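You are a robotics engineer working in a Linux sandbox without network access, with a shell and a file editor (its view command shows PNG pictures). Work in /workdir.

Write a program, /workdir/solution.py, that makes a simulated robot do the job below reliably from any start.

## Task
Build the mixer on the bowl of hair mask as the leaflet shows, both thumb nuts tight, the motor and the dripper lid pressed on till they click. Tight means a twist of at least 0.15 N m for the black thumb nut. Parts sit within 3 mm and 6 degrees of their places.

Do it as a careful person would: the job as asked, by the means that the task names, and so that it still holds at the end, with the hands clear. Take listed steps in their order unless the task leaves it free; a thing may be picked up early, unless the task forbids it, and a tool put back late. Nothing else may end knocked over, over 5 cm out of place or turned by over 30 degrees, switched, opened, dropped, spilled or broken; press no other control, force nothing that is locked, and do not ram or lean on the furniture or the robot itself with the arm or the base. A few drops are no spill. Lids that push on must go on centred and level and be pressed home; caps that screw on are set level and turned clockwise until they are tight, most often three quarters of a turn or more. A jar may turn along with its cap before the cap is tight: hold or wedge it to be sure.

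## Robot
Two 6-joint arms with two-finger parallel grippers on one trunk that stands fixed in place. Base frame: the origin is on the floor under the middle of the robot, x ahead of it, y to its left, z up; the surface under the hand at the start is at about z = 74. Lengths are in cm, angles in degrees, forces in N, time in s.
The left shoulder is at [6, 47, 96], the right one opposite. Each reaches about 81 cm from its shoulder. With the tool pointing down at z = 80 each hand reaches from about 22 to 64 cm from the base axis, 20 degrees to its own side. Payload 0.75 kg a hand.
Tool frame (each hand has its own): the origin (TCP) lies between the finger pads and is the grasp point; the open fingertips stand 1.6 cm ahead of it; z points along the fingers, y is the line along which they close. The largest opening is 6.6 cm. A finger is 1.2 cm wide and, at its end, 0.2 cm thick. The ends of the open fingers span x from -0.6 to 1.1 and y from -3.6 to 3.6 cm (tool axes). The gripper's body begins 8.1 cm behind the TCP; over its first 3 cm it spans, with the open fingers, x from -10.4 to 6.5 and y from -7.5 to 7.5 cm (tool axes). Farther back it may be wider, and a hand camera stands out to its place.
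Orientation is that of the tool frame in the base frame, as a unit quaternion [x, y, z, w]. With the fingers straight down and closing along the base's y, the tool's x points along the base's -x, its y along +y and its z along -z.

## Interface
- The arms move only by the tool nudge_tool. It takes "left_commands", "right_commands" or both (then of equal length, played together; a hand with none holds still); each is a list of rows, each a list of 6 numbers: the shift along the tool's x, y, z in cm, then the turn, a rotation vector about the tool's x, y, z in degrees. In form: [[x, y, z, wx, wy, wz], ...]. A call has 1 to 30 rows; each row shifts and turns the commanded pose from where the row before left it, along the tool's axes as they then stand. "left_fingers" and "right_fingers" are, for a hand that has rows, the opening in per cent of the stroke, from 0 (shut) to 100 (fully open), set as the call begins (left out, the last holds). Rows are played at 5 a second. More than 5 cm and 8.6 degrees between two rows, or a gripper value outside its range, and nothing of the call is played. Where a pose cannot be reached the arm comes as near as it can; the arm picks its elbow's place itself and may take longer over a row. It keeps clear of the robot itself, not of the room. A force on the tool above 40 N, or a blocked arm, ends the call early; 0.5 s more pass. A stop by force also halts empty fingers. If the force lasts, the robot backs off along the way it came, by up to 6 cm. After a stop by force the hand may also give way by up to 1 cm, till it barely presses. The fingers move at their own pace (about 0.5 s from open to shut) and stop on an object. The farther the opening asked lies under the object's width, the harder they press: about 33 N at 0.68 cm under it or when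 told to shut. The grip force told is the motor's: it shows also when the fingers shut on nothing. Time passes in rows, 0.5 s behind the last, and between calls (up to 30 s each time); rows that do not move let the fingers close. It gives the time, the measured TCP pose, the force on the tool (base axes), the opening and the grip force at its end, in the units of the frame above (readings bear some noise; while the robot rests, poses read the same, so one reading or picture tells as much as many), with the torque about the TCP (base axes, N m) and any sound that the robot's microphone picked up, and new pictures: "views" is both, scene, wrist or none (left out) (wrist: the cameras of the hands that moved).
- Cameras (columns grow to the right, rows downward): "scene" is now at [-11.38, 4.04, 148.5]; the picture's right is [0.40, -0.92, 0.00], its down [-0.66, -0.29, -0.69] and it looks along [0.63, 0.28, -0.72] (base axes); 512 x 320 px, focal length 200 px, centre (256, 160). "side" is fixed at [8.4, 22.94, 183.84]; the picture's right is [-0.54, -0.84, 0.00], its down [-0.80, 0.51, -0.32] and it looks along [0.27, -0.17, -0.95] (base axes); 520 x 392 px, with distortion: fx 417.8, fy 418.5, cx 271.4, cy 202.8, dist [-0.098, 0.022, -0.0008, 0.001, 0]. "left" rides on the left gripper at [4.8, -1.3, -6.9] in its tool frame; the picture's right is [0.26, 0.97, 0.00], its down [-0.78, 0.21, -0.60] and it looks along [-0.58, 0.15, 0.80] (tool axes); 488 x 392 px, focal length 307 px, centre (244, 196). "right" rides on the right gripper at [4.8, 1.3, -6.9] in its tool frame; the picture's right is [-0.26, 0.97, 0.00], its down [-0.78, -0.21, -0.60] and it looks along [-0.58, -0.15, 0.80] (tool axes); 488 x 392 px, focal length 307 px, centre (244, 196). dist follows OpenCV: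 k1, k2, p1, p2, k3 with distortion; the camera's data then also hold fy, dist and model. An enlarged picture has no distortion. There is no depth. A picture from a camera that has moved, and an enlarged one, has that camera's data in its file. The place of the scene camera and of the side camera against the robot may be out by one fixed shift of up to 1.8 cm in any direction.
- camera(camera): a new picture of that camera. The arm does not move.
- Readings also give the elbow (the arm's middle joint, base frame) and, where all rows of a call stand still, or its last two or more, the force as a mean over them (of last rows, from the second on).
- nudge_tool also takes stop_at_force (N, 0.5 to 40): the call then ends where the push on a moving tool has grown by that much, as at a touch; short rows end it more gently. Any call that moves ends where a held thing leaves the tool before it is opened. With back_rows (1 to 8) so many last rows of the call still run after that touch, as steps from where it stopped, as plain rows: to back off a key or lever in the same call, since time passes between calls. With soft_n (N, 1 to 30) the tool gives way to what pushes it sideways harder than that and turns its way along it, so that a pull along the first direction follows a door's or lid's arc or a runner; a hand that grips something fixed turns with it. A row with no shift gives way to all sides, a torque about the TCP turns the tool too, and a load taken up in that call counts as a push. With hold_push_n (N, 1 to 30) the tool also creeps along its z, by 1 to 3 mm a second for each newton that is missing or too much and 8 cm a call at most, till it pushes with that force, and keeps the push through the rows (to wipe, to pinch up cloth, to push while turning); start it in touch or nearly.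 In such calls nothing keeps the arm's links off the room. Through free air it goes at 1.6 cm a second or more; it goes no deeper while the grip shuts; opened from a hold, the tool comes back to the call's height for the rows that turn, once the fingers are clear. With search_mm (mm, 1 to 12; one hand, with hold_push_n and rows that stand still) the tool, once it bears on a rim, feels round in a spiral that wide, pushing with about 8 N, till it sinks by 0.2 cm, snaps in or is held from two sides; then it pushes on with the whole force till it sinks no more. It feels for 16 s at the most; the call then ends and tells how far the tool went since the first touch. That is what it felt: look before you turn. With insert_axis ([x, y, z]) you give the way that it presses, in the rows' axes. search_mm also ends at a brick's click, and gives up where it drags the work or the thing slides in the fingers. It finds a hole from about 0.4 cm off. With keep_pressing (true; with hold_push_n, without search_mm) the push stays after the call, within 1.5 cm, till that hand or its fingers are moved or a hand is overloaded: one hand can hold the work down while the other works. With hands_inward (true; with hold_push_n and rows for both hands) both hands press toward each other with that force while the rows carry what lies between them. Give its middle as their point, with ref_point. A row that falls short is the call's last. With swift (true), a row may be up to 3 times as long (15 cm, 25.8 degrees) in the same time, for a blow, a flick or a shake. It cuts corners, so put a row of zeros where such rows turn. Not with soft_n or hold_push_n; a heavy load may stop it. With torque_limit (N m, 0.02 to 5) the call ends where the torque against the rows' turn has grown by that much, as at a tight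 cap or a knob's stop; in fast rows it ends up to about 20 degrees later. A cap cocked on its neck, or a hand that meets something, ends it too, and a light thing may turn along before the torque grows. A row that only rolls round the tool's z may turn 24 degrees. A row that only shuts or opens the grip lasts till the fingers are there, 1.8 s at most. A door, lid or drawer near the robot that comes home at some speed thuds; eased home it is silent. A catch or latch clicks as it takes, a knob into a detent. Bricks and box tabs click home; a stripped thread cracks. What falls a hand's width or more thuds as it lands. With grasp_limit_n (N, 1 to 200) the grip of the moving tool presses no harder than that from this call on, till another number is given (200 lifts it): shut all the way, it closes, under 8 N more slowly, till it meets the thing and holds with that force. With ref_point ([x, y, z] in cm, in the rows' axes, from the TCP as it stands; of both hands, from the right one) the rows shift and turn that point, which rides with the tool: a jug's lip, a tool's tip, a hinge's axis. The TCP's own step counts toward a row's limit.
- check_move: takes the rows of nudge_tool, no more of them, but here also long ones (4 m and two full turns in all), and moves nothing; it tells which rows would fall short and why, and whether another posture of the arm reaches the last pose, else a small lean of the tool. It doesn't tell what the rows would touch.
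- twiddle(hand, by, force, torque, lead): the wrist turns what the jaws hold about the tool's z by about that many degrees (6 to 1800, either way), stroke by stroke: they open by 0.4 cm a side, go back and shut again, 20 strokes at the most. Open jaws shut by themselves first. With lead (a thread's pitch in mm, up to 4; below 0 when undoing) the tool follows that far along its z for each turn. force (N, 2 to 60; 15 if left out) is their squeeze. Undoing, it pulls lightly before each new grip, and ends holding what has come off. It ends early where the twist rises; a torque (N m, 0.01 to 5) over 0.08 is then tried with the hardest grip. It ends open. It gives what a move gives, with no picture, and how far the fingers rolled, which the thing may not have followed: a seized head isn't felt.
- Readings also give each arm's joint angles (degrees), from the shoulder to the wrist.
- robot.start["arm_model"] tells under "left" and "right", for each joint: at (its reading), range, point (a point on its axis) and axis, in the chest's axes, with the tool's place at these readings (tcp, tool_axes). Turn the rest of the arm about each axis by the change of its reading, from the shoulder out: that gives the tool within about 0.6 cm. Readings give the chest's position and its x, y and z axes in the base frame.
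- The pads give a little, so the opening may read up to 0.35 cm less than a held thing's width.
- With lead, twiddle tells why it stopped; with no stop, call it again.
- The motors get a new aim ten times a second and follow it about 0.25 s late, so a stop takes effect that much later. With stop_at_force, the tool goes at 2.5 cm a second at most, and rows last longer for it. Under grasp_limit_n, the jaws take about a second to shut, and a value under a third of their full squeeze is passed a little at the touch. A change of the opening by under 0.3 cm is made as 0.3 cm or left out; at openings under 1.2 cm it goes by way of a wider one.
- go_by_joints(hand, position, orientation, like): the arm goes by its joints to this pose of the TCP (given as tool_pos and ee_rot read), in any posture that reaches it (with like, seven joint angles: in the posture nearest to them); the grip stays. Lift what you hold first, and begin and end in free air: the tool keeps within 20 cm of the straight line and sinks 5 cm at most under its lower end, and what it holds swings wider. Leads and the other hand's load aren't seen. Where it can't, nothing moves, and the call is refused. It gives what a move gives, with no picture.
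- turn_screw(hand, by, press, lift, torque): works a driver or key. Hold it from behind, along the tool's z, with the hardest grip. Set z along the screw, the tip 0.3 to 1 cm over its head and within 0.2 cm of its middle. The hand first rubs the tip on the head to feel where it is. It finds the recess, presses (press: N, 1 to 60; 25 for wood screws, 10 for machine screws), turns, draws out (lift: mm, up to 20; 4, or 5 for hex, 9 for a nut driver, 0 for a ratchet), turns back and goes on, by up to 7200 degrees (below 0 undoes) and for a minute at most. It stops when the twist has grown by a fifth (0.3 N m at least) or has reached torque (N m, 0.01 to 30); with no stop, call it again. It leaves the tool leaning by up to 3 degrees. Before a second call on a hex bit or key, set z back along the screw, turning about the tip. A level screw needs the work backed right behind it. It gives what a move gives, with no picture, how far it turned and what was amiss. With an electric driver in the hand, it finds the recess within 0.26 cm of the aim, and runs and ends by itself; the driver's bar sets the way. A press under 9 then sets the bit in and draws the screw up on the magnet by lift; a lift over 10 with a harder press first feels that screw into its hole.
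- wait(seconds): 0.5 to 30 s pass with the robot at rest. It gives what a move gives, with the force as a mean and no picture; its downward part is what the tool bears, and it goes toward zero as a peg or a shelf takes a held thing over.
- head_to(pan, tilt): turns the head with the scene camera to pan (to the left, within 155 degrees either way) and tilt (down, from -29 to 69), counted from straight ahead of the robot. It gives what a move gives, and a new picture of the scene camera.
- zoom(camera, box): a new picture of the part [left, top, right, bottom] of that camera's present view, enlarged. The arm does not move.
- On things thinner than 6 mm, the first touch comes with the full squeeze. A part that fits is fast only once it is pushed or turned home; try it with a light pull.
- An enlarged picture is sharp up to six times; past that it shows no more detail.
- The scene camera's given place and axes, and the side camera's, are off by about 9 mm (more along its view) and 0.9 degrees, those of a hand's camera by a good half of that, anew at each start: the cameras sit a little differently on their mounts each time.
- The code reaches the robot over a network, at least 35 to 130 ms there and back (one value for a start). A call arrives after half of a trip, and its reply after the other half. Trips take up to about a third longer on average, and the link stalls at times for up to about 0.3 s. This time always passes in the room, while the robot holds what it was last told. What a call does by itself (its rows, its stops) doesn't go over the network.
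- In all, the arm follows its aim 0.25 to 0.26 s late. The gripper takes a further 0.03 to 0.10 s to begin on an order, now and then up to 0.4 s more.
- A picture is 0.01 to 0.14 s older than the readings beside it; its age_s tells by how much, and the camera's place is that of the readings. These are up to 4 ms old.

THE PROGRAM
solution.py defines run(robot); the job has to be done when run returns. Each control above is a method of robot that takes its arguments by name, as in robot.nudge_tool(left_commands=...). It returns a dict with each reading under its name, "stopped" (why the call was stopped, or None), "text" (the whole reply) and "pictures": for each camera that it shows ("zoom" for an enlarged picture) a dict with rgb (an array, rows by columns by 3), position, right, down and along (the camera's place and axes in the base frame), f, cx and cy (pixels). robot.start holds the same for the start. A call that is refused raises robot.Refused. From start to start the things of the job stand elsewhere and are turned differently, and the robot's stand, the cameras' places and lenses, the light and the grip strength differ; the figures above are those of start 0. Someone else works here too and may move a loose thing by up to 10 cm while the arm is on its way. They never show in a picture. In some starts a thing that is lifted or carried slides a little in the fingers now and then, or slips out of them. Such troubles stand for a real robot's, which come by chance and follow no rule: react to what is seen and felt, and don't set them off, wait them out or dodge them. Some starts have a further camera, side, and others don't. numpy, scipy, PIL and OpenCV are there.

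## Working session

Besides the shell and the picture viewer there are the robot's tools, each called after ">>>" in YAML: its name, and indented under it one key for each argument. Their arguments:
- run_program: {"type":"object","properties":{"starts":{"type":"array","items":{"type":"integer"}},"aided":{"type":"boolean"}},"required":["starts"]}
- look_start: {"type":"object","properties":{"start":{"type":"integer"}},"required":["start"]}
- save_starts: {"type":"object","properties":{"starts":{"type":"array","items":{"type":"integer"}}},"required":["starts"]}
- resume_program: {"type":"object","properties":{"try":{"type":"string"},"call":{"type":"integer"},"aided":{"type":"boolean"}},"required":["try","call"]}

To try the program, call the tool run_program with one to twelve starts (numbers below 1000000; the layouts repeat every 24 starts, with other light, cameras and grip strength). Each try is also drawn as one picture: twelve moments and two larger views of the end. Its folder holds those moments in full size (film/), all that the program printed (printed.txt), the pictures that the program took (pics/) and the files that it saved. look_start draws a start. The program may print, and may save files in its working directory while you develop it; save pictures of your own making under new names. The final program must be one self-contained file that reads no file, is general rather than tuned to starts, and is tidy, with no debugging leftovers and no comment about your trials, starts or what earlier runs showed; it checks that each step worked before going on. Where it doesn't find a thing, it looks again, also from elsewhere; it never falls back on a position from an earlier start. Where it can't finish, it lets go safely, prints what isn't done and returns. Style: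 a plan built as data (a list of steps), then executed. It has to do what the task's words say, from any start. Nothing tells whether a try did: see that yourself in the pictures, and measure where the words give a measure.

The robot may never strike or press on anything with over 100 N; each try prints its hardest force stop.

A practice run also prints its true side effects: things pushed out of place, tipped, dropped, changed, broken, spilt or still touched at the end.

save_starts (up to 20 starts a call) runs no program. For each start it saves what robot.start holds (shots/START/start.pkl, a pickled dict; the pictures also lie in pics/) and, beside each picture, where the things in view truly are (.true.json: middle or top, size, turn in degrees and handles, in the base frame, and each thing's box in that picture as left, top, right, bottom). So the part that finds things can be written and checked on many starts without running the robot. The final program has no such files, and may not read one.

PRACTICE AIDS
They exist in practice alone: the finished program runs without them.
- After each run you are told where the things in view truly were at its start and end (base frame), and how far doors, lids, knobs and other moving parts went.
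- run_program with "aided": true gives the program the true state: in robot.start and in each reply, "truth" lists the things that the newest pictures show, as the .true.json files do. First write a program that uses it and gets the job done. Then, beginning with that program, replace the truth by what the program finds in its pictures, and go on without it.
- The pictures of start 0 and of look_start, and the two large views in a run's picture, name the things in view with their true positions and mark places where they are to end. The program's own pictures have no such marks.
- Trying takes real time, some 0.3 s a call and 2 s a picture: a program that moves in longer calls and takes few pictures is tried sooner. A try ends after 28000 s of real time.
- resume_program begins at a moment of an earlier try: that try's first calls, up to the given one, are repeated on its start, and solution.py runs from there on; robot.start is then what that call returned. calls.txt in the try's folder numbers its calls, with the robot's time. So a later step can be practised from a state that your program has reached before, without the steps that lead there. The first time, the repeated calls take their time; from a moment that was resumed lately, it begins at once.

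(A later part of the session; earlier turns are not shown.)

```bash
cd /workdir; cat src/d_view.py src/e_belief.py
```

```text
# ---------------------------------------------------------------- pictures and edge fitting

# red and blue against green, and brightness, as logarithms and against the white table; then how far each may stray
TINTS = {"wood": ((0.205, -0.39, -0.03), (0.05, 0.1, 0.4)), "steel": ((0.06, -0.1, -0.25), (0.08, 0.14, 0.25)),
         "blue": ((-0.35, 0.55, -1.2), (0.25, 0.25, 0.6)), "mask": ((0.06, -0.37, 0.07), (0.045, 0.1, 0.25)),
         "grey": ((0.0, 0.04, -0.58), (0.06, 0.09, 0.22)), "green": ((-0.27, -0.16, -0.35), (0.09, 0.11, 0.5)),
         "red": ((1.1, -0.23, -0.3), (0.25, 0.25, 0.4)), "white": ((0.0, 0.02, 0.12), (0.04, 0.06, 0.25)),
         "yellow": ((0.27, -1.4, -0.35), (0.1, 0.4, 0.5)), "cream": ((0.035, -0.11, 0.05), (0.04, 0.05, 0.3)),
         "orange": ((0.6, -0.5, 0.0), (0.15, 0.2, 0.4)), "black": ((0.02, 0.0, -1.35), (0.09, 0.12, 0.35))}
SCATTER = 1.3 * (np.arange(140)[:, None] * (0.7549, 0.5698) % 1) - 0.15


def gather(maps, layers, places, weights, span):
    """The weighted sum of the maps' values at the places, for every shift of up to span."""
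    votes = np.zeros((2 * span + 1, 2 * span + 1), np.float32)
    for layer, (x, y), weight in zip(layers, np.round(places).astype(int) - span, np.float32(weights)):
        patch = maps[layer, max(y, 0):y + 2 * span + 1, max(x, 0):x + 2 * span + 1]
        votes[max(-y, 0):, max(-x, 0):][:patch.shape[0], :patch.shape[1]] += weight * patch
    return votes


class View:
    """One picture, the frame of its camera and the bodies that may stand in its way."""

    def __init__(self, picture, frame):
        self.rgb = np.asarray(picture["rgb"])
        self.f, self.centre = float(picture["f"]), np.array([picture["cx"], picture["cy"]], float) - 0.5
        self.size = np.array(self.rgb.shape[1::-1])
        self.frame, self.screens = frame, []
        self.forget()

    @property
    def eye(self):
        return self.frame[:3, 3]

    def forget(self):
        self.tensors, self.maps = {}, {}

    def project(self, points):
        local = (np.asarray(points, float) - self.eye) @ self.frame[:3, :3]
        return local[..., :2] / np.maximum(local[..., 2:], 0.1) * self.f + self.centre

    def rays(self, pixels):
        flat = (np.atleast_2d(pixels) - self.centre) / self.f
        return unit(np.c_[flat, np.ones(len(flat))]) @ self.frame[:3, :3].T

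    def on_level(self, pixel, z):
        ray = self.rays(pixel)[0]
        return self.eye + ray * (z - self.eye[2]) / min(ray[2], -0.05)

    def holds(self, pixels, margin=3):
        return ((pixels > margin) & (pixels < self.size - 1 - margin)).all(-1)

    def scale(self, point):
        """Pixels to the centimetre at a point."""
        return self.f / max((point - self.eye) @ self.frame[:3, 2], 1.0)

    def tensor(self, blur):
        """Products of the colour gradients, in units of the picture's grain."""
        if blur not in self.tensors:
            image = cv2.GaussianBlur(np.sqrt(self.rgb.astype(np.float32) + 8), (0, 0), blur)
            grey = image.mean(2, keepdims=True)
            image = 1.6 * image - 0.6 * grey
            gx, gy = cv2.Sobel(image, cv2.CV_32F, 1, 0), cv2.Sobel(image, cv2.CV_32F, 0, 1)
            tensor = np.dstack([cv2.transform(p, np.ones((1, 3))) for p in (gx * gx, gx * gy, gy * gy)])
            grain = max(float(np.percentile((tensor[::3, ::3, 0] + tensor[::3, ::3, 2]), 40)), 0.02 / blur ** 2)
            self.tensors[blur] = tensor / grain
        return self.tensors[blur]

    def outline(self, shape, frame, count=400):
        """The shape's edges that the camera sees: points, pixels, normals in the picture, weights."""
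        spacing = max(shape.radius * 16 / count, 2.0 / self.scale(carry(frame, shape.centre)))
        points, along, weights = shape.edges(carry(inverse(frame), self.eye), spacing)
        points, along = carry(frame, points), along @ frame[:3, :3].T
        pixels = self.project(points)
        keep = self.holds(pixels)
        points, along, weights, pixels = points[keep], along[keep], weights[keep], pixels[keep]
        if len(points):
            tangent = self.project(points + 0.01 * along) - pixels
            weights = weights * np.minimum(np.linalg.norm(tangent, axis=1) / (0.007 * self.scale(points.mean(0))), 1)
            normals = unit(tangent)[:, ::-1] * (1, -1)
            far = np.linalg.norm(points - self.eye, axis=1)
            aside = [self.rays(pixels + side * 0.012 * self.f / far[:, None] * normals) for side in (1, -1)]
            own = depth_along([(shape, frame)], self.eye, np.vstack(aside)).reshape(2, -1).max(0)
            keep = (own > far - 0.06) & (depth_along(self.screens, self.eye, self.rays(pixels)) > far - 0.1)
            return points[keep], pixels[keep], normals[keep], weights[keep]
        return points, pixels, pixels, weights

    def ridges(self, pixels, normals, reach, blur):
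        """Edge strength (0 to 1) and place of the edges met along each normal."""
        offsets = np.arange(-np.ceil(reach / blur) - 1, np.ceil(reach / blur) + 2) * blur
        spots = (pixels[:, None] + offsets[:, None] * normals[:, None]).astype(np.float32)
        xx, xy, yy = np.moveaxis(cv2.remap(self.tensor(blur), spots, None, cv2.INTER_LINEAR), 2, 0)
        nx, ny = normals[:, :1], normals[:, 1:]
        across = np.maximum(xx * nx * nx + 2 * xy * nx * ny + yy * ny * ny, 0)
        slope = np.sqrt(across)
        before, here, after = slope[:, :-2], slope[:, 1:-1], slope[:, 2:]
        strength = (across / (across + 30) * (across / (xx + yy + 1e-6)) ** 6)[:, 1:-1]
        fine = np.clip(0.5 * (before - after) / np.minimum(before - 2 * here + after, -1e-6), -0.5, 0.5)
        return np.where((here > before) & (here >= after), strength, 0), offsets[1:-1] + fine * blur

    def edge_maps(self, stride):
        """For each of eight directions, how near each place of a coarse grid is to an edge of that direction."""
        if stride not in self.maps:
            xx, xy, yy = np.moveaxis(self.tensor(1.0 if stride < 3 else 2.0), 2, 0)
            maps = []
            for angle in np.radians(np.arange(8) * 22.5):
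                c, s = np.float32([np.cos(angle), np.sin(angle)])
                across = np.maximum(xx * (c * c) + xy * (2 * c * s) + yy * (s * s), 0)
                share = np.square(across / (xx + yy + 1e-6))
                strength = cv2.GaussianBlur(across / (across + 60) * share * share, (0, 0), 0.6 * stride)
                maps.append(strength[::stride, ::stride])
            maps = np.array(maps)
            self.maps[stride] = maps - 0.5 * maps.mean(0)
        return self.maps[stride]

    def edge_votes(self, shape, frame, span, stride):
        """For each shift on the coarse grid, how well the shape's edges fit the picture: those along it and those across."""
        _, pixels, normals, weights = self.outline(shape, frame, 110)
        bins = np.round(np.degrees(np.arctan2(normals[:, 1], normals[:, 0])) / 22.5).astype(int) % 8
        along = np.abs(normals @ np.linalg.eigh((normals.T * weights) @ normals)[1][:, 1]) > 0.8
        return np.array([gather(self.edge_maps(stride), bins[some], pixels[some] / stride, weights[some] / (weights[some].sum() + 2), span)
                         for some in (along, ~along)])

    def slide(self, shape, frame, radius, stride):
        """Slides the shape's outline over the picture, by up to radius pixels. Gives the best match and its frame."""
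        span = int(radius / stride) + 1
        votes = self.edge_votes(shape, frame, span, stride).mean(0)
        centre = carry(frame, shape.centre)
        ray = self.rays(self.project(centre) + stride * (np.array(cheapest(-votes))[::-1] - span))[0]
        return float(votes.max()), nudged(frame, np.r_[0, 0, 0, turn_between(centre - self.eye, ray)], self.eye) if votes.any() else frame

    def tint_maps(self, stride):
        """For each of the tints, how well each place of a coarse grid matches it. The table and the boards tell the light."""
        if ("tints", stride) not in self.maps:
            image = cv2.blur(self.rgb, (stride + 1, stride + 1))[::stride, ::stride]
            red, green, blue = np.moveaxis(np.log(image.astype(np.float32) + 6), 2, 0)
            skip = red.shape[1] // 60
            rays = self.rays(stride * skip * np.argwhere(np.isfinite(red[::skip, ::skip]))[:, ::-1])
            far = (TABLE_Z - self.eye[2]) / np.minimum(rays[:, 2], -0.05)
            benched = (np.abs(self.eye + far[:, None] * rays - (50, 15, 0))[:, :2] < (28, 65)).all(1)
            hues = np.c_[(red - green)[::skip, ::skip].ravel(), (blue - green)[::skip, ::skip].ravel()][benched]
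            casts = np.array(list(product(np.arange(-0.1, 0.22, 0.01), np.arange(-0.28, 0.1, 0.01))), np.float32)
            tree = cKDTree(np.vstack([hues, hues - TINTS["wood"][0][:2], casts.mean(0)]))
            cast = casts[tree.query_ball_point(casts, 0.03, return_length=True).argmax()]
            shrink = min(1.3 * np.median(far) / self.f, 0.5)
            rough = cv2.medianBlur(cv2.resize(self.rgb[..., 0], None, fx=shrink, fy=shrink, interpolation=cv2.INTER_AREA), 25)
            light = np.log(cv2.resize(rough, red.shape[::-1]).astype(np.float32) + 6)
            tint = red - green - cast[0], blue - green - cast[1], red - light
            self.maps["tints", stride] = np.array([np.exp(-0.25 * sum(((t - m) / s) ** 2 for t, m, s in zip(tint, middle, spread)))
                                                   for middle, spread in TINTS.values()])
        return self.maps["tints", stride]

    def tint_votes(self, shape, frame, span, stride):
        """How well the shape's colours fit the picture, and end where it ends, for each shift on the coarse grid."""
        corners = self.project(carry(frame, shape.hull))
        pixels = corners.min(0) + np.ptp(corners, axis=0) * SCATTER
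        pixels = pixels[self.holds(pixels)]
        if not len(pixels):
            return np.zeros((2 * span + 1, 2 * span + 1), np.float32)
        rays = self.rays(pixels)
        depths = shape.hit(carry(inverse(frame), self.eye), rays @ frame[:3, :3])
        open_view = depth_along(self.screens, self.eye, rays) > np.minimum(depths.min(0), length(carry(frame, shape.centre) - self.eye))
        on = np.isfinite(depths.min(0))
        tints = np.array([list(TINTS).index(solid.colour) for solid in shape.opaque])[depths.argmin(0)]
        tints[~on] = np.bincount(tints[on], minlength=1).argmax()
        weights = open_view * np.where(on, 1 / (1 + (on & open_view).sum()), -0.5 / (1 + (~on).sum()))
        return gather(self.tint_maps(stride), tints, pixels / stride, weights, span)

    def slopes(self, points, pixels, normals, pivot):
        """Pixels that each edge point moves along its normal for a shift (cm) and turn (degrees)."""
        depth = (points - self.eye) @ self.frame[:3, 2]
        local = np.c_[normals, -(normals * (pixels - self.centre)).sum(1) / self.f] * (self.f / depth)[:, None]
        push = local @ self.frame[:3, :3].T
        return np.c_[push, np.radians(cross(points - pivot, push))]


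@dataclass
class Fit:
    frame: np.ndarray
    score: float = 0.0
    seen: float = 0.0
    worst: float = 0.0   # the score of the edges of the direction that fits least
    spread: np.ndarray = field(default_factory=lambda: np.eye(6) * 100)


def firmness(position, angle, axes=np.eye(3)):
    """Information matrix of a guess that is good to so many cm and degrees along the given axes."""
    both = np.kron(np.eye(2), axes)
    return both @ np.diag(1 / np.r_[np.broadcast_to(position, 3), np.broadcast_to(angle, 3)] ** 2) @ both.T


def fit_edges(views, shape, frame, firm, reaches=(8, 4, 2), guess=None, pivot=None, count=400):
    """Moves the shape until its edges lie on the pictures' edges, held to the guess by firm."""
    guess = frame if guess is None else guess
    local = shape.centre if pivot is None else pivot
    for reach in reaches:
        centre, rows = carry(frame, local), []
        for view in views:
            points, pixels, normals, weights = view.outline(shape, frame, count)
            if len(points):
                rows.append((view.slopes(points, pixels, normals, centre), weights, normals,
                             *view.ridges(pixels, normals, reach, 2.0 if reach > 9 else 1.0)))
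        if not rows:
            return Fit(frame)
        slopes, weights, normals, strength, place = (np.concatenate(column) for column in zip(*rows))
        step, away = np.zeros(6), difference(frame, guess, local)
        share = weights * min(1.0, 80 / weights.sum())
        for width in np.geomspace(0.6 * reach, max(0.25 * reach, 0.6), 5):
            pull = strength * np.exp(-0.5 * ((place - (slopes @ step)[:, None]) / width) ** 2)
            total = pull.sum(1)
            trust = share * total / (total + 0.15) / max(0.5 * width, 0.5) ** 2
            information = slopes.T @ (slopes * trust[:, None]) + firm
            aim = (pull * place).sum(1) / (total + 1e-9)
            step = np.linalg.solve(information, slopes.T @ (trust * aim) - firm @ away)
        frame = nudged(frame, step, centre)
    match = (strength * np.exp(-0.5 * ((place - (slopes @ step)[:, None]) / 0.9) ** 2)).max(1)
    facing = weights * (ring(1.0, 12)[:6] @ normals.T) ** 4
    worst = (facing @ match / (facing.sum(1) + 2)).min()
    return Fit(frame, float(match @ weights / weights.sum()), float(weights.sum()), float(worst), np.linalg.inv(information))


# ---------------------------------------------------------------- what is known, and how well


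def doubt(position, angle, axes=np.eye(3)):
    """Covariance of a frame that is good to so many cm and degrees along the given axes."""
    both = np.kron(np.eye(2), axes)
    return both @ np.diag(np.r_[np.broadcast_to(position, 3), np.broadcast_to(angle, 3)] ** 2.0) @ both.T


class Belief:
    """One Kalman filter over the arms' errors, the cameras' mounts and the places of all things."""

    SIZE = 6 * (len(STOCK) + 7)

    def __init__(self):
        self.nodes, self.cov = [], np.zeros((self.SIZE, self.SIZE))

    def enrol(self, node):
        self.nodes.append(node)
        return slice(6 * len(self.nodes) - 6, 6 * len(self.nodes))

    def reset(self, node, spread):
        self.cov[node.slot] = self.cov[:, node.slot] = 0
        self.cov[node.slot, node.slot] = spread

    @contextmanager
    def trial(self):
        """Whatever is taken in within this block is forgotten afterwards."""
        cov, states = self.cov.copy(), [dict(vars(node)) for node in self.nodes]
        yield
        self.cov = cov
        for node, state in zip(self.nodes, states):
            vars(node).update(state)

    def absorb(self, slopes, before, step, after):
        """Takes in that slopes @ state, known to within before, turned out to be step to within after."""
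        gain = self.cov @ slopes.T @ np.linalg.inv(before)
        for node, change in zip(self.nodes, (gain @ step).reshape(-1, 6)):
            node.correct(change)
        self.cov -= gain @ (before - after) @ gain.T
        self.cov = (self.cov + self.cov.T) / 2


class Node:
    """An uncertain frame that rides on its parent, or stands in the room."""

    def __init__(self, belief, parent, local, spread):
        self.belief, self.slot = belief, belief.enrol(self)
        self.attach(parent, local, spread)

    def attach(self, parent, local, spread):
        self.parent, self.local = parent, local
        self.belief.reset(self, spread)

    @property
    def frame(self):
        return self.local if self.parent is None else self.parent.frame @ self.local

    def loosen(self, position, angle):
        """Allows for an unseen movement; the figures are along the room's axes."""
        self.belief.cov[self.slot, self.slot] += doubt(position, angle, self.frame[:3, :3].T)

    def correct(self, change):
        self.local = self.local @ make_frame(rotation_of(change[3:]), change[:3])

    def own_motion(self, pivot):
        frame = self.frame
        axes = frame[:3, :3]
        return np.block([[axes, np.radians(cross(axes.T, pivot - frame[:3, 3])).T], [np.zeros((3, 3)), axes]])

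    def motion(self, pivot):
        """How the body point at pivot shifts and turns with each figure of the belief."""
        slopes = np.zeros((6, Belief.SIZE)) if self.parent is None else self.parent.motion(pivot)
        slopes[:, self.slot] = self.own_motion(pivot)
        return slopes


class Thing(Node):
    """A part, a board or the leaflet. While it is missing, it stays an obstacle where it was last seen."""

    def __init__(self, belief, kind):
        super().__init__(belief, None, shift(), doubt(1.0, 1.0))
        self.kind, self.missing, self.false_places = kind, True, []
        self.seat, self.clicked, self.tries = None, False, 0

    def put(self, frame, camera, position, angle):
        """Sets it where a camera saw it on a known level, so that it shares that camera's error."""
        self.attach(None, frame, np.zeros((6, 6)))
        ray, slopes, cov = self.centre - camera.frame[:3, 3], camera.motion(self.centre), self.belief.cov
        slopes[:3] -= np.outer(ray / ray[2], slopes[2])
        slopes[3:5] = 0
        slopes = np.linalg.solve(self.own_motion(self.centre), slopes)
        shared = slopes @ cov
        cov[self.slot], cov[:, self.slot], cov[self.slot, self.slot] = shared, shared.T, shared @ slopes.T
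        self.loosen(position, angle)
        self.missing = False

    def stir(self, position, angle):
        """Allows for the ways in which it may have moved: along what carries it, or between the pads."""
        if isinstance(self.parent, Arm):
            back = inverse(self.local)
            lever = np.block([[np.eye(3), np.radians(cross(np.eye(3), -carry(back, PAD))).T], [np.zeros((3, 3)), np.eye(3)]])
            spread = doubt(position * np.array([1, 0.4, 1]), angle * np.array([0.6, 1, 0.6]), back[:3, :3])
            self.belief.cov[self.slot, self.slot] += lever @ spread @ lever.T
        elif self.parent is None:
            self.loosen(position * np.array([1, 1, 0.15]), angle * np.array([0.05, 0.05, 1]))
        else:
            play = 1.0 if self.kind is LID else 0.3
            self.loosen(min(position, 0.3) * np.array([play, play, 0.2]), min(angle, 4.0) * np.array([0.1, 0.1, 0.5]))
            self.parent.stir(*(position, angle) if self.parent.parent or position > 0.5 else (0.1 * position, 0.03 * angle))

    @property
    def root(self):
        return self.parent.root if isinstance(self.parent, Thing) else self

    @property
    def body(self):
        return self.kind.shape, self.frame

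    @property
    def screen(self):
        """The body as it hides others; a board must not hide the foot of what stands on it."""
        return self.kind.shape, shift(z=-0.6 * (self.kind in BOARDS)) @ self.frame

    @property
    def centre(self):
        return carry(self.frame, self.kind.shape.centre)
```

```bash
cd /workdir; cat src/f_arm.py src/g_grips.py src/h_spot.py
```

```text
# ---------------------------------------------------------------- an arm

LOWEST = np.array([-100.0, -60.0, 20.0, -168.0, 12.0, -168.0])
HIGHEST = np.array([150.0, 68.0, 150.0, 168.0, 123.0, 168.0])
FRICTION = np.array([0.17, 0.58, 0.35, 0.15, 0.22, 0.18])   # degrees by which each joint trails its aim
STIFFNESS = np.array([43.0, 265.0, 227.0, 10.4, 37.0, 10.4])   # N m to the radian
FLANGE = shift(20) @ turn(1, 90)
UPPER_ARM = np.hypot(6, 30)
REACH = 58.0   # from the shoulder to the wrist, with the elbow not quite straight
STILL = [0.0] * 6


def linkage(mirror, joints):
    """Frames of the six joints and of the tool, for one posture or a stack of them."""
    q = np.moveaxis(joints, -1, 0)
    waist = shift(6, -47 * mirror, 96) @ turn(2, mirror * q[0])
    shoulder = waist @ turn(1, q[1])
    elbow = shoulder @ shift(6, 0, 30) @ turn(1, q[2] - 90)
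    forearm = elbow @ shift(30) @ turn(0, mirror * q[3])
    wrist = forearm @ turn(1, q[4])
    roll = wrist @ turn(0, mirror * q[5])
    return waist, shoulder, elbow, forearm, wrist, roll, roll @ FLANGE


def postures(mirror, tools):
    """Joint angles that give the tool frames. Where a frame is too far, the elbow comes out straight."""
    x, y, z = np.moveaxis(tools[..., :3, 3] - 20 * tools[..., :3, 2] - (6, -47 * mirror, 96), -1, 0)
    heading, span = np.degrees(np.arctan2(y, x)), np.sqrt(x * x + y * y + z * z)
    lift = np.degrees(np.arccos(np.clip((UPPER_ARM ** 2 + span ** 2 - 900) / (2 * UPPER_ARM * span), -1, 1)))
    fold = np.degrees(np.arccos(np.clip((UPPER_ARM ** 2 + 900 - span ** 2) / (60 * UPPER_ARM), -1, 1)))
    kink = np.degrees(np.arctan2(6, 30))
    shoulder, elbow = np.degrees(np.arctan2(np.hypot(x, y), z)) - lift - kink, 180 - fold + kink
    rest = turn(1, 90 - shoulder - elbow) @ turn(2, -heading) @ tools @ turn(1, -90)
    forearm, roll = np.arctan2(rest[..., 1, 0], -rest[..., 2, 0]), np.arctan2(rest[..., 0, 1], rest[..., 0, 2])
    wrist = np.arccos(np.clip(rest[..., 0, 0], -1, 1))
    return np.stack([mirror * heading, shoulder, elbow, *np.degrees([mirror * forearm, wrist, mirror * roll])], -1)


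def strain(joints):
    """How awkward each posture is; infinite beyond the joints' ranges or with the wrist at the trunk."""
    waist, shoulder, elbow = np.radians(np.moveaxis(joints[..., :3], -1, 0))
    wrist_x = 6 + np.cos(waist) * (6 * np.cos(shoulder) + 30 * np.sin(shoulder) + 30 * np.sin(shoulder + elbow))
    room = np.minimum(joints - LOWEST, HIGHEST - joints) / (20, 10, 25, 25, 22, 25)
    room = np.concatenate([room, (wrist_x[..., None] - 22.5) / 5], -1)
    cost = 2 * (np.maximum(1 - room, 0) ** 2).sum(-1) + (joints[..., 3] / 120) ** 2 + (joints[..., 5] / 400) ** 2
    return np.where(room.min(-1) > 0, cost, np.inf)


def camera_frame(picture):
    u, _, v = np.linalg.svd(np.array([picture["right"], picture["down"], picture["along"]], float).T)
    return make_frame(u @ v, picture["position"])


class Arm(Node):
    """An arm as the node of its true tool frame: its six unknowns are the errors of its joints' readings."""

    def __init__(self, robot, belief, side):
        self.robot, self.side, self.mirror = robot, side, 1 if side == "right" else -1
        self.belief, self.slot, self.errors = belief, belief.enrol(self), np.zeros(6)
        belief.reset(self, np.diag([1.0, 1.2, 1.2, 2.5, 2.0, 3.0]) ** 2)
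        self.foot = shift(6, -47 * self.mirror, 96)
        self.parent = Node(belief, None, self.foot, doubt(0.2, 0.2))
        self.note(robot.start)
        self.aim, self.droop, self.load = self.joints.copy(), np.array([0.05, -0.35, -0.1, 0.0, 0.0, 0.1]), None
        self.adrift, self.heard, self.mate = True, "", None
        self.lens = inverse(linkage(self.mirror, self.joints)[-1]) @ camera_frame(robot.start["pictures"][side])
        self.camera = Node(belief, self, self.lens, doubt(0.4, 0.45))

    # where it is

    def note(self, reply):
        tool = make_frame(Rotation.from_quat(reply[self.side + "_ee_rot"]).as_matrix(), reply[self.side + "_tool_pos"])
        self.joints, self.gap = postures(self.mirror, tool), float(reply[self.side + "_finger_gap"])
        self.reply = reply

    def note_picture(self, picture):
        self.joints = postures(self.mirror, camera_frame(picture) @ inverse(self.lens))

    def correct(self, change):
        self.errors = self.errors + change

    def links(self, joints):
        stand = self.parent.local @ inverse(self.foot)
        return [stand @ frame for frame in linkage(self.mirror, joints + self.errors)]

    def tool_at(self, joints):
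        return self.links(joints)[-1]

    def solve(self, tools):
        return postures(self.mirror, self.foot @ inverse(self.parent.local) @ tools) - self.errors

    @property
    def frame(self):
        return self.tool_at(self.joints)

    @property
    def body(self):
        return hand_shape(round(self.gap, 1)), self.frame

    def own_motion(self, pivot):
        links = np.array(self.links(self.joints)[:6])
        axes = links[np.arange(6), :3, [2, 1, 1, 0, 1, 0]] * np.where([1, 0, 0, 1, 0, 1], self.mirror, 1)[:, None]
        return np.vstack([np.radians(cross(axes, pivot - links[:, :3, 3])).T, axes.T])

    def limb_balls(self, joints):
        """Balls along the upper arm and the forearm."""
        _, shoulder, elbow, wrist = (frame[..., None, :3, 3] for frame in self.links(joints)[:4])
        share = np.linspace(0, 1, 7)[:, None]
        middles = np.concatenate([shoulder + share * (elbow - shoulder), elbow + share * (wrist - elbow)], -2)
        return np.concatenate([middles, np.full(middles.shape[:-1] + (1,), 4.5)], -1)

    def raised(self, joints, height):
        """The posture with the tool so much higher, drawn in as far as the reach asks."""
        tool = shift(z=height) @ self.tool_at(joints)
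        wrist = carry(tool, (0, 0, -20)) - self.foot[:3, 3]
        spare = np.sqrt(max(REACH ** 2 - wrist[2] ** 2, 1)) / length(wrist[:2])
        return self.solve(shift(*wrist[:2] * min(spare - 1, 0)) @ tool) if height else joints

    # how it moves

    def call(self, control, **arguments):
        reply = getattr(self.robot, control)(**arguments)
        self.heard += "".join(line for line in reply["text"].splitlines() if line.startswith("heard"))
        self.note(reply)
        self.mate.note(reply)
        return reply

    def rows(self, aims, pace):
        """Rows that lead the commanded pose through the aims, joint by joint in step."""
        corners = np.vstack([self.aim, aims])
        fine = np.vstack([np.linspace(a, b, 20, endpoint=False) for a, b in zip(corners, corners[1:])] + [corners[-1]])
        tools = linkage(self.mirror, fine)[-1]
        steps = inverse(tools[:-1]) @ tools[1:]
        effort = np.maximum.reduce([np.linalg.norm(steps[:, :3, 3], axis=1) / 3.5, np.linalg.norm(vector_of(steps[:, :3, :3]), axis=1) / 6.5,
                                    np.abs(np.diff(fine, axis=0)).max(1) / 12]) / pace
        done = np.r_[0, np.cumsum(effort + 1e-9)]
        share = np.linspace(0, 1, int(np.ceil(1.25 * done[-1])) + 1)[1:]
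        marks = (share - 0.25 * np.sin(2 * np.pi * share) / (2 * np.pi)) * done[-1]
        stops = np.array([np.interp(marks, done, column) for column in fine.T]).T
        tools = linkage(self.mirror, np.vstack([self.aim, stops]))[-1]
        steps = inverse(tools[:-1]) @ tools[1:]
        return np.c_[steps[:, :3, 3], vector_of(steps[:, :3, :3])].tolist()

    def play(self, rows, gap=None, **options):
        """Sends rows. Returns why they were cut short, if they were."""
        if gap is not None:
            options[self.side + "_fingers"] = float(np.clip(100 * gap / STROKE, 0, 100))
        for first in range(0, len(rows), 30):
            self.call("nudge_tool", **{self.side + "_commands": rows[first:first + 30]}, **options)
            if self.reply["stopped"]:
                return self.reply["stopped"]
        return None

    def send(self, aims, pace=1.0, rest=0, **options):
        stopped = self.play(self.rows(aims, pace) + [STILL] * rest, **options)
        self.aim = self.joints if stopped else np.array(aims[-1])
        self.adrift = self.adrift or bool(stopped)
        return stopped

    def follow(self, path, pace=1.0, rest=1, free=True, **options):
        """Goes through postures, with each joint's aim set ahead by its friction. In free air it learns the droop."""
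        start = at = self.joints
        aims, way = [self.aim], np.zeros(6)
        for joints in path:
            moving = np.abs(joints - at) > 0.04
            way = np.where(moving, np.sign(joints - at), way)
            if len(aims) == 1:
                aims.append(np.where(moving, at + self.droop + 0.8 * way * FRICTION, self.aim))
            aims.append(np.where(moving, joints + self.droop + way * FRICTION, aims[-1]))
            at = np.where(moving, joints, at)
        stopped = self.send(aims[1:], pace, rest, **options)
        if not stopped and np.abs(at - self.joints).max() > 8:
            self.adrift, stopped = True, "fell short"
        if free and not stopped:
            miss = np.clip(at - self.joints, -0.6, 0.6)
            self.droop += np.where(np.abs(self.joints - start) > 0.1, 0.5, 0.25) * np.abs(way) * miss
        return stopped

    def line(self, goal, step=1.0):
        """Postures along the straight way from where the tool is to a goal frame."""
        start = self.frame
        way = difference(goal, start)
        count = int(max(length(way[:3]) / step, length(way[3:]) / 5)) + 1
        return self.solve(np.array([nudged(start, way * k / count) for k in range(1, count + 1)]))

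    def glide(self, goal, pace=0.5, **options):
        return self.follow(self.line(goal), pace, **options)

    def settle(self, goal, point=(0, 0, 0), within=0.05, tries=3):
        """Corrects the pose until a point of the tool is over its place. Returns how far off it stays."""
        for _ in range(tries):
            miss = difference(goal, self.frame, point)
            if length(miss[:2]) < within and abs(miss[2]) < 3 * within and length(miss[3:]) < 16 * within:
                break
            self.glide(goal)
        return length(difference(goal, self.frame, point)[:3])

    def press(self, goal, way, force, point=(0, 0, 0), **options):
        """Aims at a goal, and so far beyond it that a blocked tool pushes along way with the force (N)."""
        joints = self.solve(goal)
        direction = np.sign(self.solve(shift(*way) @ goal) - joints)
        torque = np.degrees(self.own_motion(carry(self.frame, point))[:3].T) @ way * force / 100
        ahead = np.where(np.abs(self.solve(shift(*way) @ goal) - joints) > 0.1, direction * FRICTION, 0)
        return self.send([joints + self.droop + ahead + np.degrees(torque / STIFFNESS)], 0.25, 1, **options)

    def roll(self, degrees, step=24.0, rest=0, **options):
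        """Turns the hand about its own axis, clockwise for positive degrees."""
        count = int(np.ceil(abs(degrees) / step))
        stopped = self.play([STILL] * ("gap" in options) + [[0, 0, 0, 0, 0, degrees / count]] * count + [STILL] * rest, **options)
        self.aim = self.joints if stopped else self.aim + np.r_[0, 0, 0, 0, 0, self.mirror * degrees]
        self.adrift = self.adrift or bool(stopped)
        return stopped

    @property
    def rolled(self):
        return self.mirror * self.joints[5]

    def relax(self):
        return self.send([self.joints + self.droop], 0.5)

    def anchor(self):
        """After a stop the commanded pose is not known exactly: sets it anew. For free air only."""
        if self.adrift:
            tool = linkage(self.mirror, self.joints)[-1]
            self.aim, self.adrift = self.joints, False
            with suppress(self.robot.Refused):
                self.call("go_by_joints", hand=self.side, position=tool[:3, 3].tolist(), like=np.insert(self.joints, 2, 0).tolist(),
                          orientation=Rotation.from_matrix(tool[:3, :3]).as_quat().tolist())

    @property
    def push(self):
        """The upward force on the tool."""
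        return self.reply[self.side + "_force"][2]

    @property
    def twist(self):
        """The torque against a clockwise turn of a hand that points down."""
        return self.reply[self.side + "_ft_torque"][2]

    def fingers(self, gap, **options):
        return self.play([STILL] * 3, gap, **options)


# ---------------------------------------------------------------- ways to hold a part

SPINS = turn(2, np.arange(0, 360, 15))
LEEWAY = 0.5   # between each open finger and the part


def spread_balls(frames, balls):
    """The balls as each of the frames carries them."""
    middles = balls[:, :3] @ np.swapaxes(frames[..., :3, :3], -1, -2) + frames[..., None, :3, 3]
    return np.concatenate([middles, np.broadcast_to(balls[:, 3:], middles.shape[:-1] + (1,))], -1)


@cache
def filling_of(kind):
    """Balls that fill a part, for keeping it clear of things while it is carried."""
    shape, size = kind.shape, max(kind.shape.radius / 6, 0.5)
    grid = np.array(list(product(*[fill(c - h, c + h, 0.7 * size) for c, h in zip(shape.centre, shape.half)])))
    inside = grid[shape.distance(grid) < 0.5 * size]
    return np.c_[inside, np.full(len(inside), 0.7 * size)]


def room_for(balls, bodies, limit=1.0):
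    """For each set of balls, its least distance from the bodies, up to a limit."""
    flat = balls.reshape(-1, 4)
    gap = np.full(len(flat), limit)
    if len(flat):
        low, high = flat[:, :3].min(0) - 6, flat[:, :3].max(0) + 6
        for shape, frame in bodies:
            centre = carry(frame, shape.centre)
            if (centre + shape.radius > low).all() and (centre - shape.radius < high).all():
                local = carry(inverse(frame), flat[:, :3])
                near = (np.abs(local - shape.centre) - shape.half).max(1) < flat[:, 3] + limit
                if near.any():
                    gap[near] = np.minimum(gap[near], shape.distance(local[near]) - flat[near, 3])
    return gap.reshape(balls.shape[:-1]).min(-1)


def opening(width):
    return round(min(width + 2 * LEEWAY, STROKE), 1)


def bite(holds, handle, low, high):
    """How long a piece of a band lies between the pads."""
    x, _, z, _ = np.moveaxis(spread_balls(holds, np.array([(*handle, height, 0) for height in np.linspace(low, high, 60)])), -1, 0)
    back = TIP - z
    return (high - low) * np.mean((back > 0.05) & (back < 1.8) & (x > -0.12 - 0.36 * back) & (x < 0.8 + 0.2 * back), -1)


@dataclass
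class Grips:
    """All ways to hold a kind of part: holds[k, s] is the part's frame in the tool's, for grip k at spin s."""

    holds: np.ndarray
    width: np.ndarray
    cost: np.ndarray


def holds_on(kind, band, pitch, spin):
    """A few good holds on one band of a part at one pitch, each with the length that it grasps."""
    radius, low, high = band
    long = high - low > 2.5
    heights = np.linspace(low + 0.8, high - 0.8, 3) if long else np.linspace(low + 0.2, high - 0.2, 5)
    across = 0.0 if kind is NUT and pitch == 0 else 0.3
    holds = np.array([shift(across, 0, depth) @ turn(1, 180 + pitch) @ spin @ shift(-kind.handle[0], -kind.handle[1], -height)
                      for height in heights for depth in ((0.7,) if long or kind.keyed else (0.7, 0.9, 1.1, 1.3))])
    grasped, body = bite(holds, kind.handle, low, high), [(kind.shape, shift())]
    shut = spread_balls(inverse(holds), hand_balls(round(2 * radius + 0.4, 1)))
    wide = spread_balls(inverse(holds)[:, None] @ [shift(), shift(z=-1.5)], hand_balls(opening(2 * radius)))
    good = (grasped > 0.42) & (room_for(shut, body) > 0.15) & (room_for(wide, body).min(1) > 0.15)
    holds, grasped = holds[good], grasped[good]
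    if long or not good.any():
        return zip(holds, grasped)
    tips = (inverse(holds) @ (0.35, 0, TIP, 1))[:, 2]
    shallow = tips * np.cos(np.radians(pitch))
    best = [(grasped + 0.01 * shallow).argmax(), (np.minimum(grasped, 0.6) + 0.1 * shallow).argmax(), tips.argmax(), tips.argmin()]
    best = list(set(best[:1 if kind.keyed else 4 if 45 < abs(pitch) < 135 else 2] + [shallow.argmax()] * (not kind.keyed)))
    return zip(holds[best], grasped[best])


@cache
def grips_of(kind):
    found = []
    pitches, spins = (range(-60, 61, 15), SPINS) if kind.keyed else (range(-165, 181, 15), SPINS[:1])
    for band, pitch, spin in product(kind.bands, pitches, spins):
        for hold, grasped in holds_on(kind, band, pitch, spin):
            lever = carry(hold, kind.shape.centre) - PAD
            cost = 1.0 / grasped + kind.heft * length(lever) + 0.15 * abs(lever[0]) * kind.keyed
            found.append(([hold] if kind.keyed else hold @ SPINS, 2 * band[0], cost))
    return Grips(*map(np.array, zip(*found)))


def room_to_pass(grips, hold, width, stride):
    """For each grip and every so many of its spins, how well a second hand clears the one that has the part."""
    tools = hold @ inverse(grips.holds[:, ::stride])
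    room, hand = np.zeros(tools.shape[:2]), [(hand_shape(round(width + LEEWAY, 1)), shift())]
    for other in np.unique(grips.width):
        facing = (tools[..., 2, 2] < 0.05) & (grips.width == other)[:, None]
        room[facing] = room_for(spread_balls(tools[facing], hand_balls(round(other + LEEWAY, 1))), hand, 0.8)
    return room


def pinch_cost(room, least=0.1):
    return np.where(room > least, 0.3 / np.maximum(room, least), np.inf)


@cache
def passes_of(kind):
    """The cost of passing a part from each grip to each other grip."""
    grips = grips_of(kind)
    if kind.keyed:
        return np.full((len(grips.width),) * 2, np.inf)
    return np.array([pinch_cost(room_to_pass(grips, holds[0], width, 6).max(1), 0.2) for holds, width in zip(grips.holds, grips.width)])


# ---------------------------------------------------------------- making out parts in a picture


@dataclass
class Sighting:
    frame: np.ndarray
    score: float


@cache
def resting_frames(kind):
    """For each tilt at which a part may lie, its frames at all turns, with its middle over the origin."""
    shape, found = kind.shape, []
    for tilt in kind.rests:
        upright = tilt % 180 == 0
        whole = kind.period if upright else 360
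        count = max(int(whole / np.clip(55 / max(shape.half[:2 if upright else 3]), 5, 30)), 1)
        frame = turn(1, tilt) @ turn(2, 0 if upright else kind.period / 2)
        frame = shift(*-carry(frame, shape.centre)[:2], -carry(frame, shape.hull)[:, 2].min()) @ frame
        found.append(turn(2, (np.arange(count) / count - 0.5) * whole) @ frame)
    return found


def rating(edges, tints):
    return (edges + 0.15) * np.sqrt(np.clip(tints, 0, 0.6))


def hunches(view, kind, rests, place, radius):
    """Rough matches of a part that lies in one of some ways within a radius of a place on the bench."""
    shape, scale = kind.shape, view.scale(place)
    stride = 2 if shape.radius * scale < 70 else 4 if shape.radius * scale < 180 else 8
    span, frames = int(radius * scale / stride) + 1, shift(*place) @ rests
    if not view.holds(view.project(place), -stride * span / 2) or view.tint_votes(shape, frames[0], span, stride).max() < 0.16:
        return
    votes = np.array([rating(view.edge_votes(shape, frame, span, stride).min(0), view.tint_votes(shape, frame, span, stride)) for frame in frames])
    for _ in range(3):
        k, row, column = cheapest(-votes)
        centre = carry(frames[k], shape.centre)
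        moved = view.on_level(view.project(centre) + stride * (np.array([column, row]) - span), centre[2])
        yield Sighting(shift(*moved - centre) @ frames[k], float(votes.max()))
        if kind in BOARDS:
            votes[np.abs(wrap(np.arange(len(votes)) - k, len(votes))) < 3] = 0
        else:
            apart = int(0.6 * shape.half[0] * scale / stride) + 2
            votes[:, max(row - apart, 0):row + apart, max(column - apart, 0):column + apart] = 0


def sharpened(view, kind, frame):
    """Fits a rough match closely, and rates it by its edges and its colours. Most parts stand upright."""
    shape = kind.shape
    size = shape.radius * view.scale(carry(frame, shape.centre))
    firm = firmness((1.0, 1.0, 1.0), (0.5, 0.5, 10) if kind in STEADY else 12)
    fit = fit_edges([view], shape, frame, firm, (26, 18, 12, 8, 4, 2) if size > 100 else (8, 6, 4, 2) if size > 40 else (4, 3, 2))
    edges = (fit.worst + fit.score * fit.seen / (fit.seen + 10)) / 2 + 0.06 * (tilt_of(fit.frame) < 35)
    return Sighting(fit.frame, float(rating(edges, view.tint_votes(shape, fit.frame, 0, 2)[0, 0])))


def is_free(kind, frame, bodies):
    """Whether a part can be at a frame without lying within another part."""
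    parts = [body for body in bodies if PLANK not in body[0].solids or kind in BOARDS]
    return np.mean(room_for(spread_balls(frame, filling_of(kind) * (1, 1, 1, 0))[:, None], parts) < 0.3) < 0.35


def sightings(view, kind, places, radius, guesses=(), count=6):
    """Frames at which the picture may show a part, near the places or at the guesses, the likeliest first."""
    screens, view.screens, frames = view.screens, [], list(guesses)
    level = TABLE_Z if kind in STEADY else BOARD_Z
    for rests in resting_frames(kind):
        rough = [hunch for place in places for hunch in hunches(view, kind, rests, np.r_[place[:2], level], radius)]
        frames += islice((h.frame for h in sorted(rough, key=lambda h: -h.score) if is_free(kind, h.frame, screens)), count)
    view.screens = screens
    found = [sharpened(view, kind, frame) for frame in frames]
    return sorted((seen for seen in found if is_free(kind, seen.frame, screens)), key=lambda seen: -seen.score)
```

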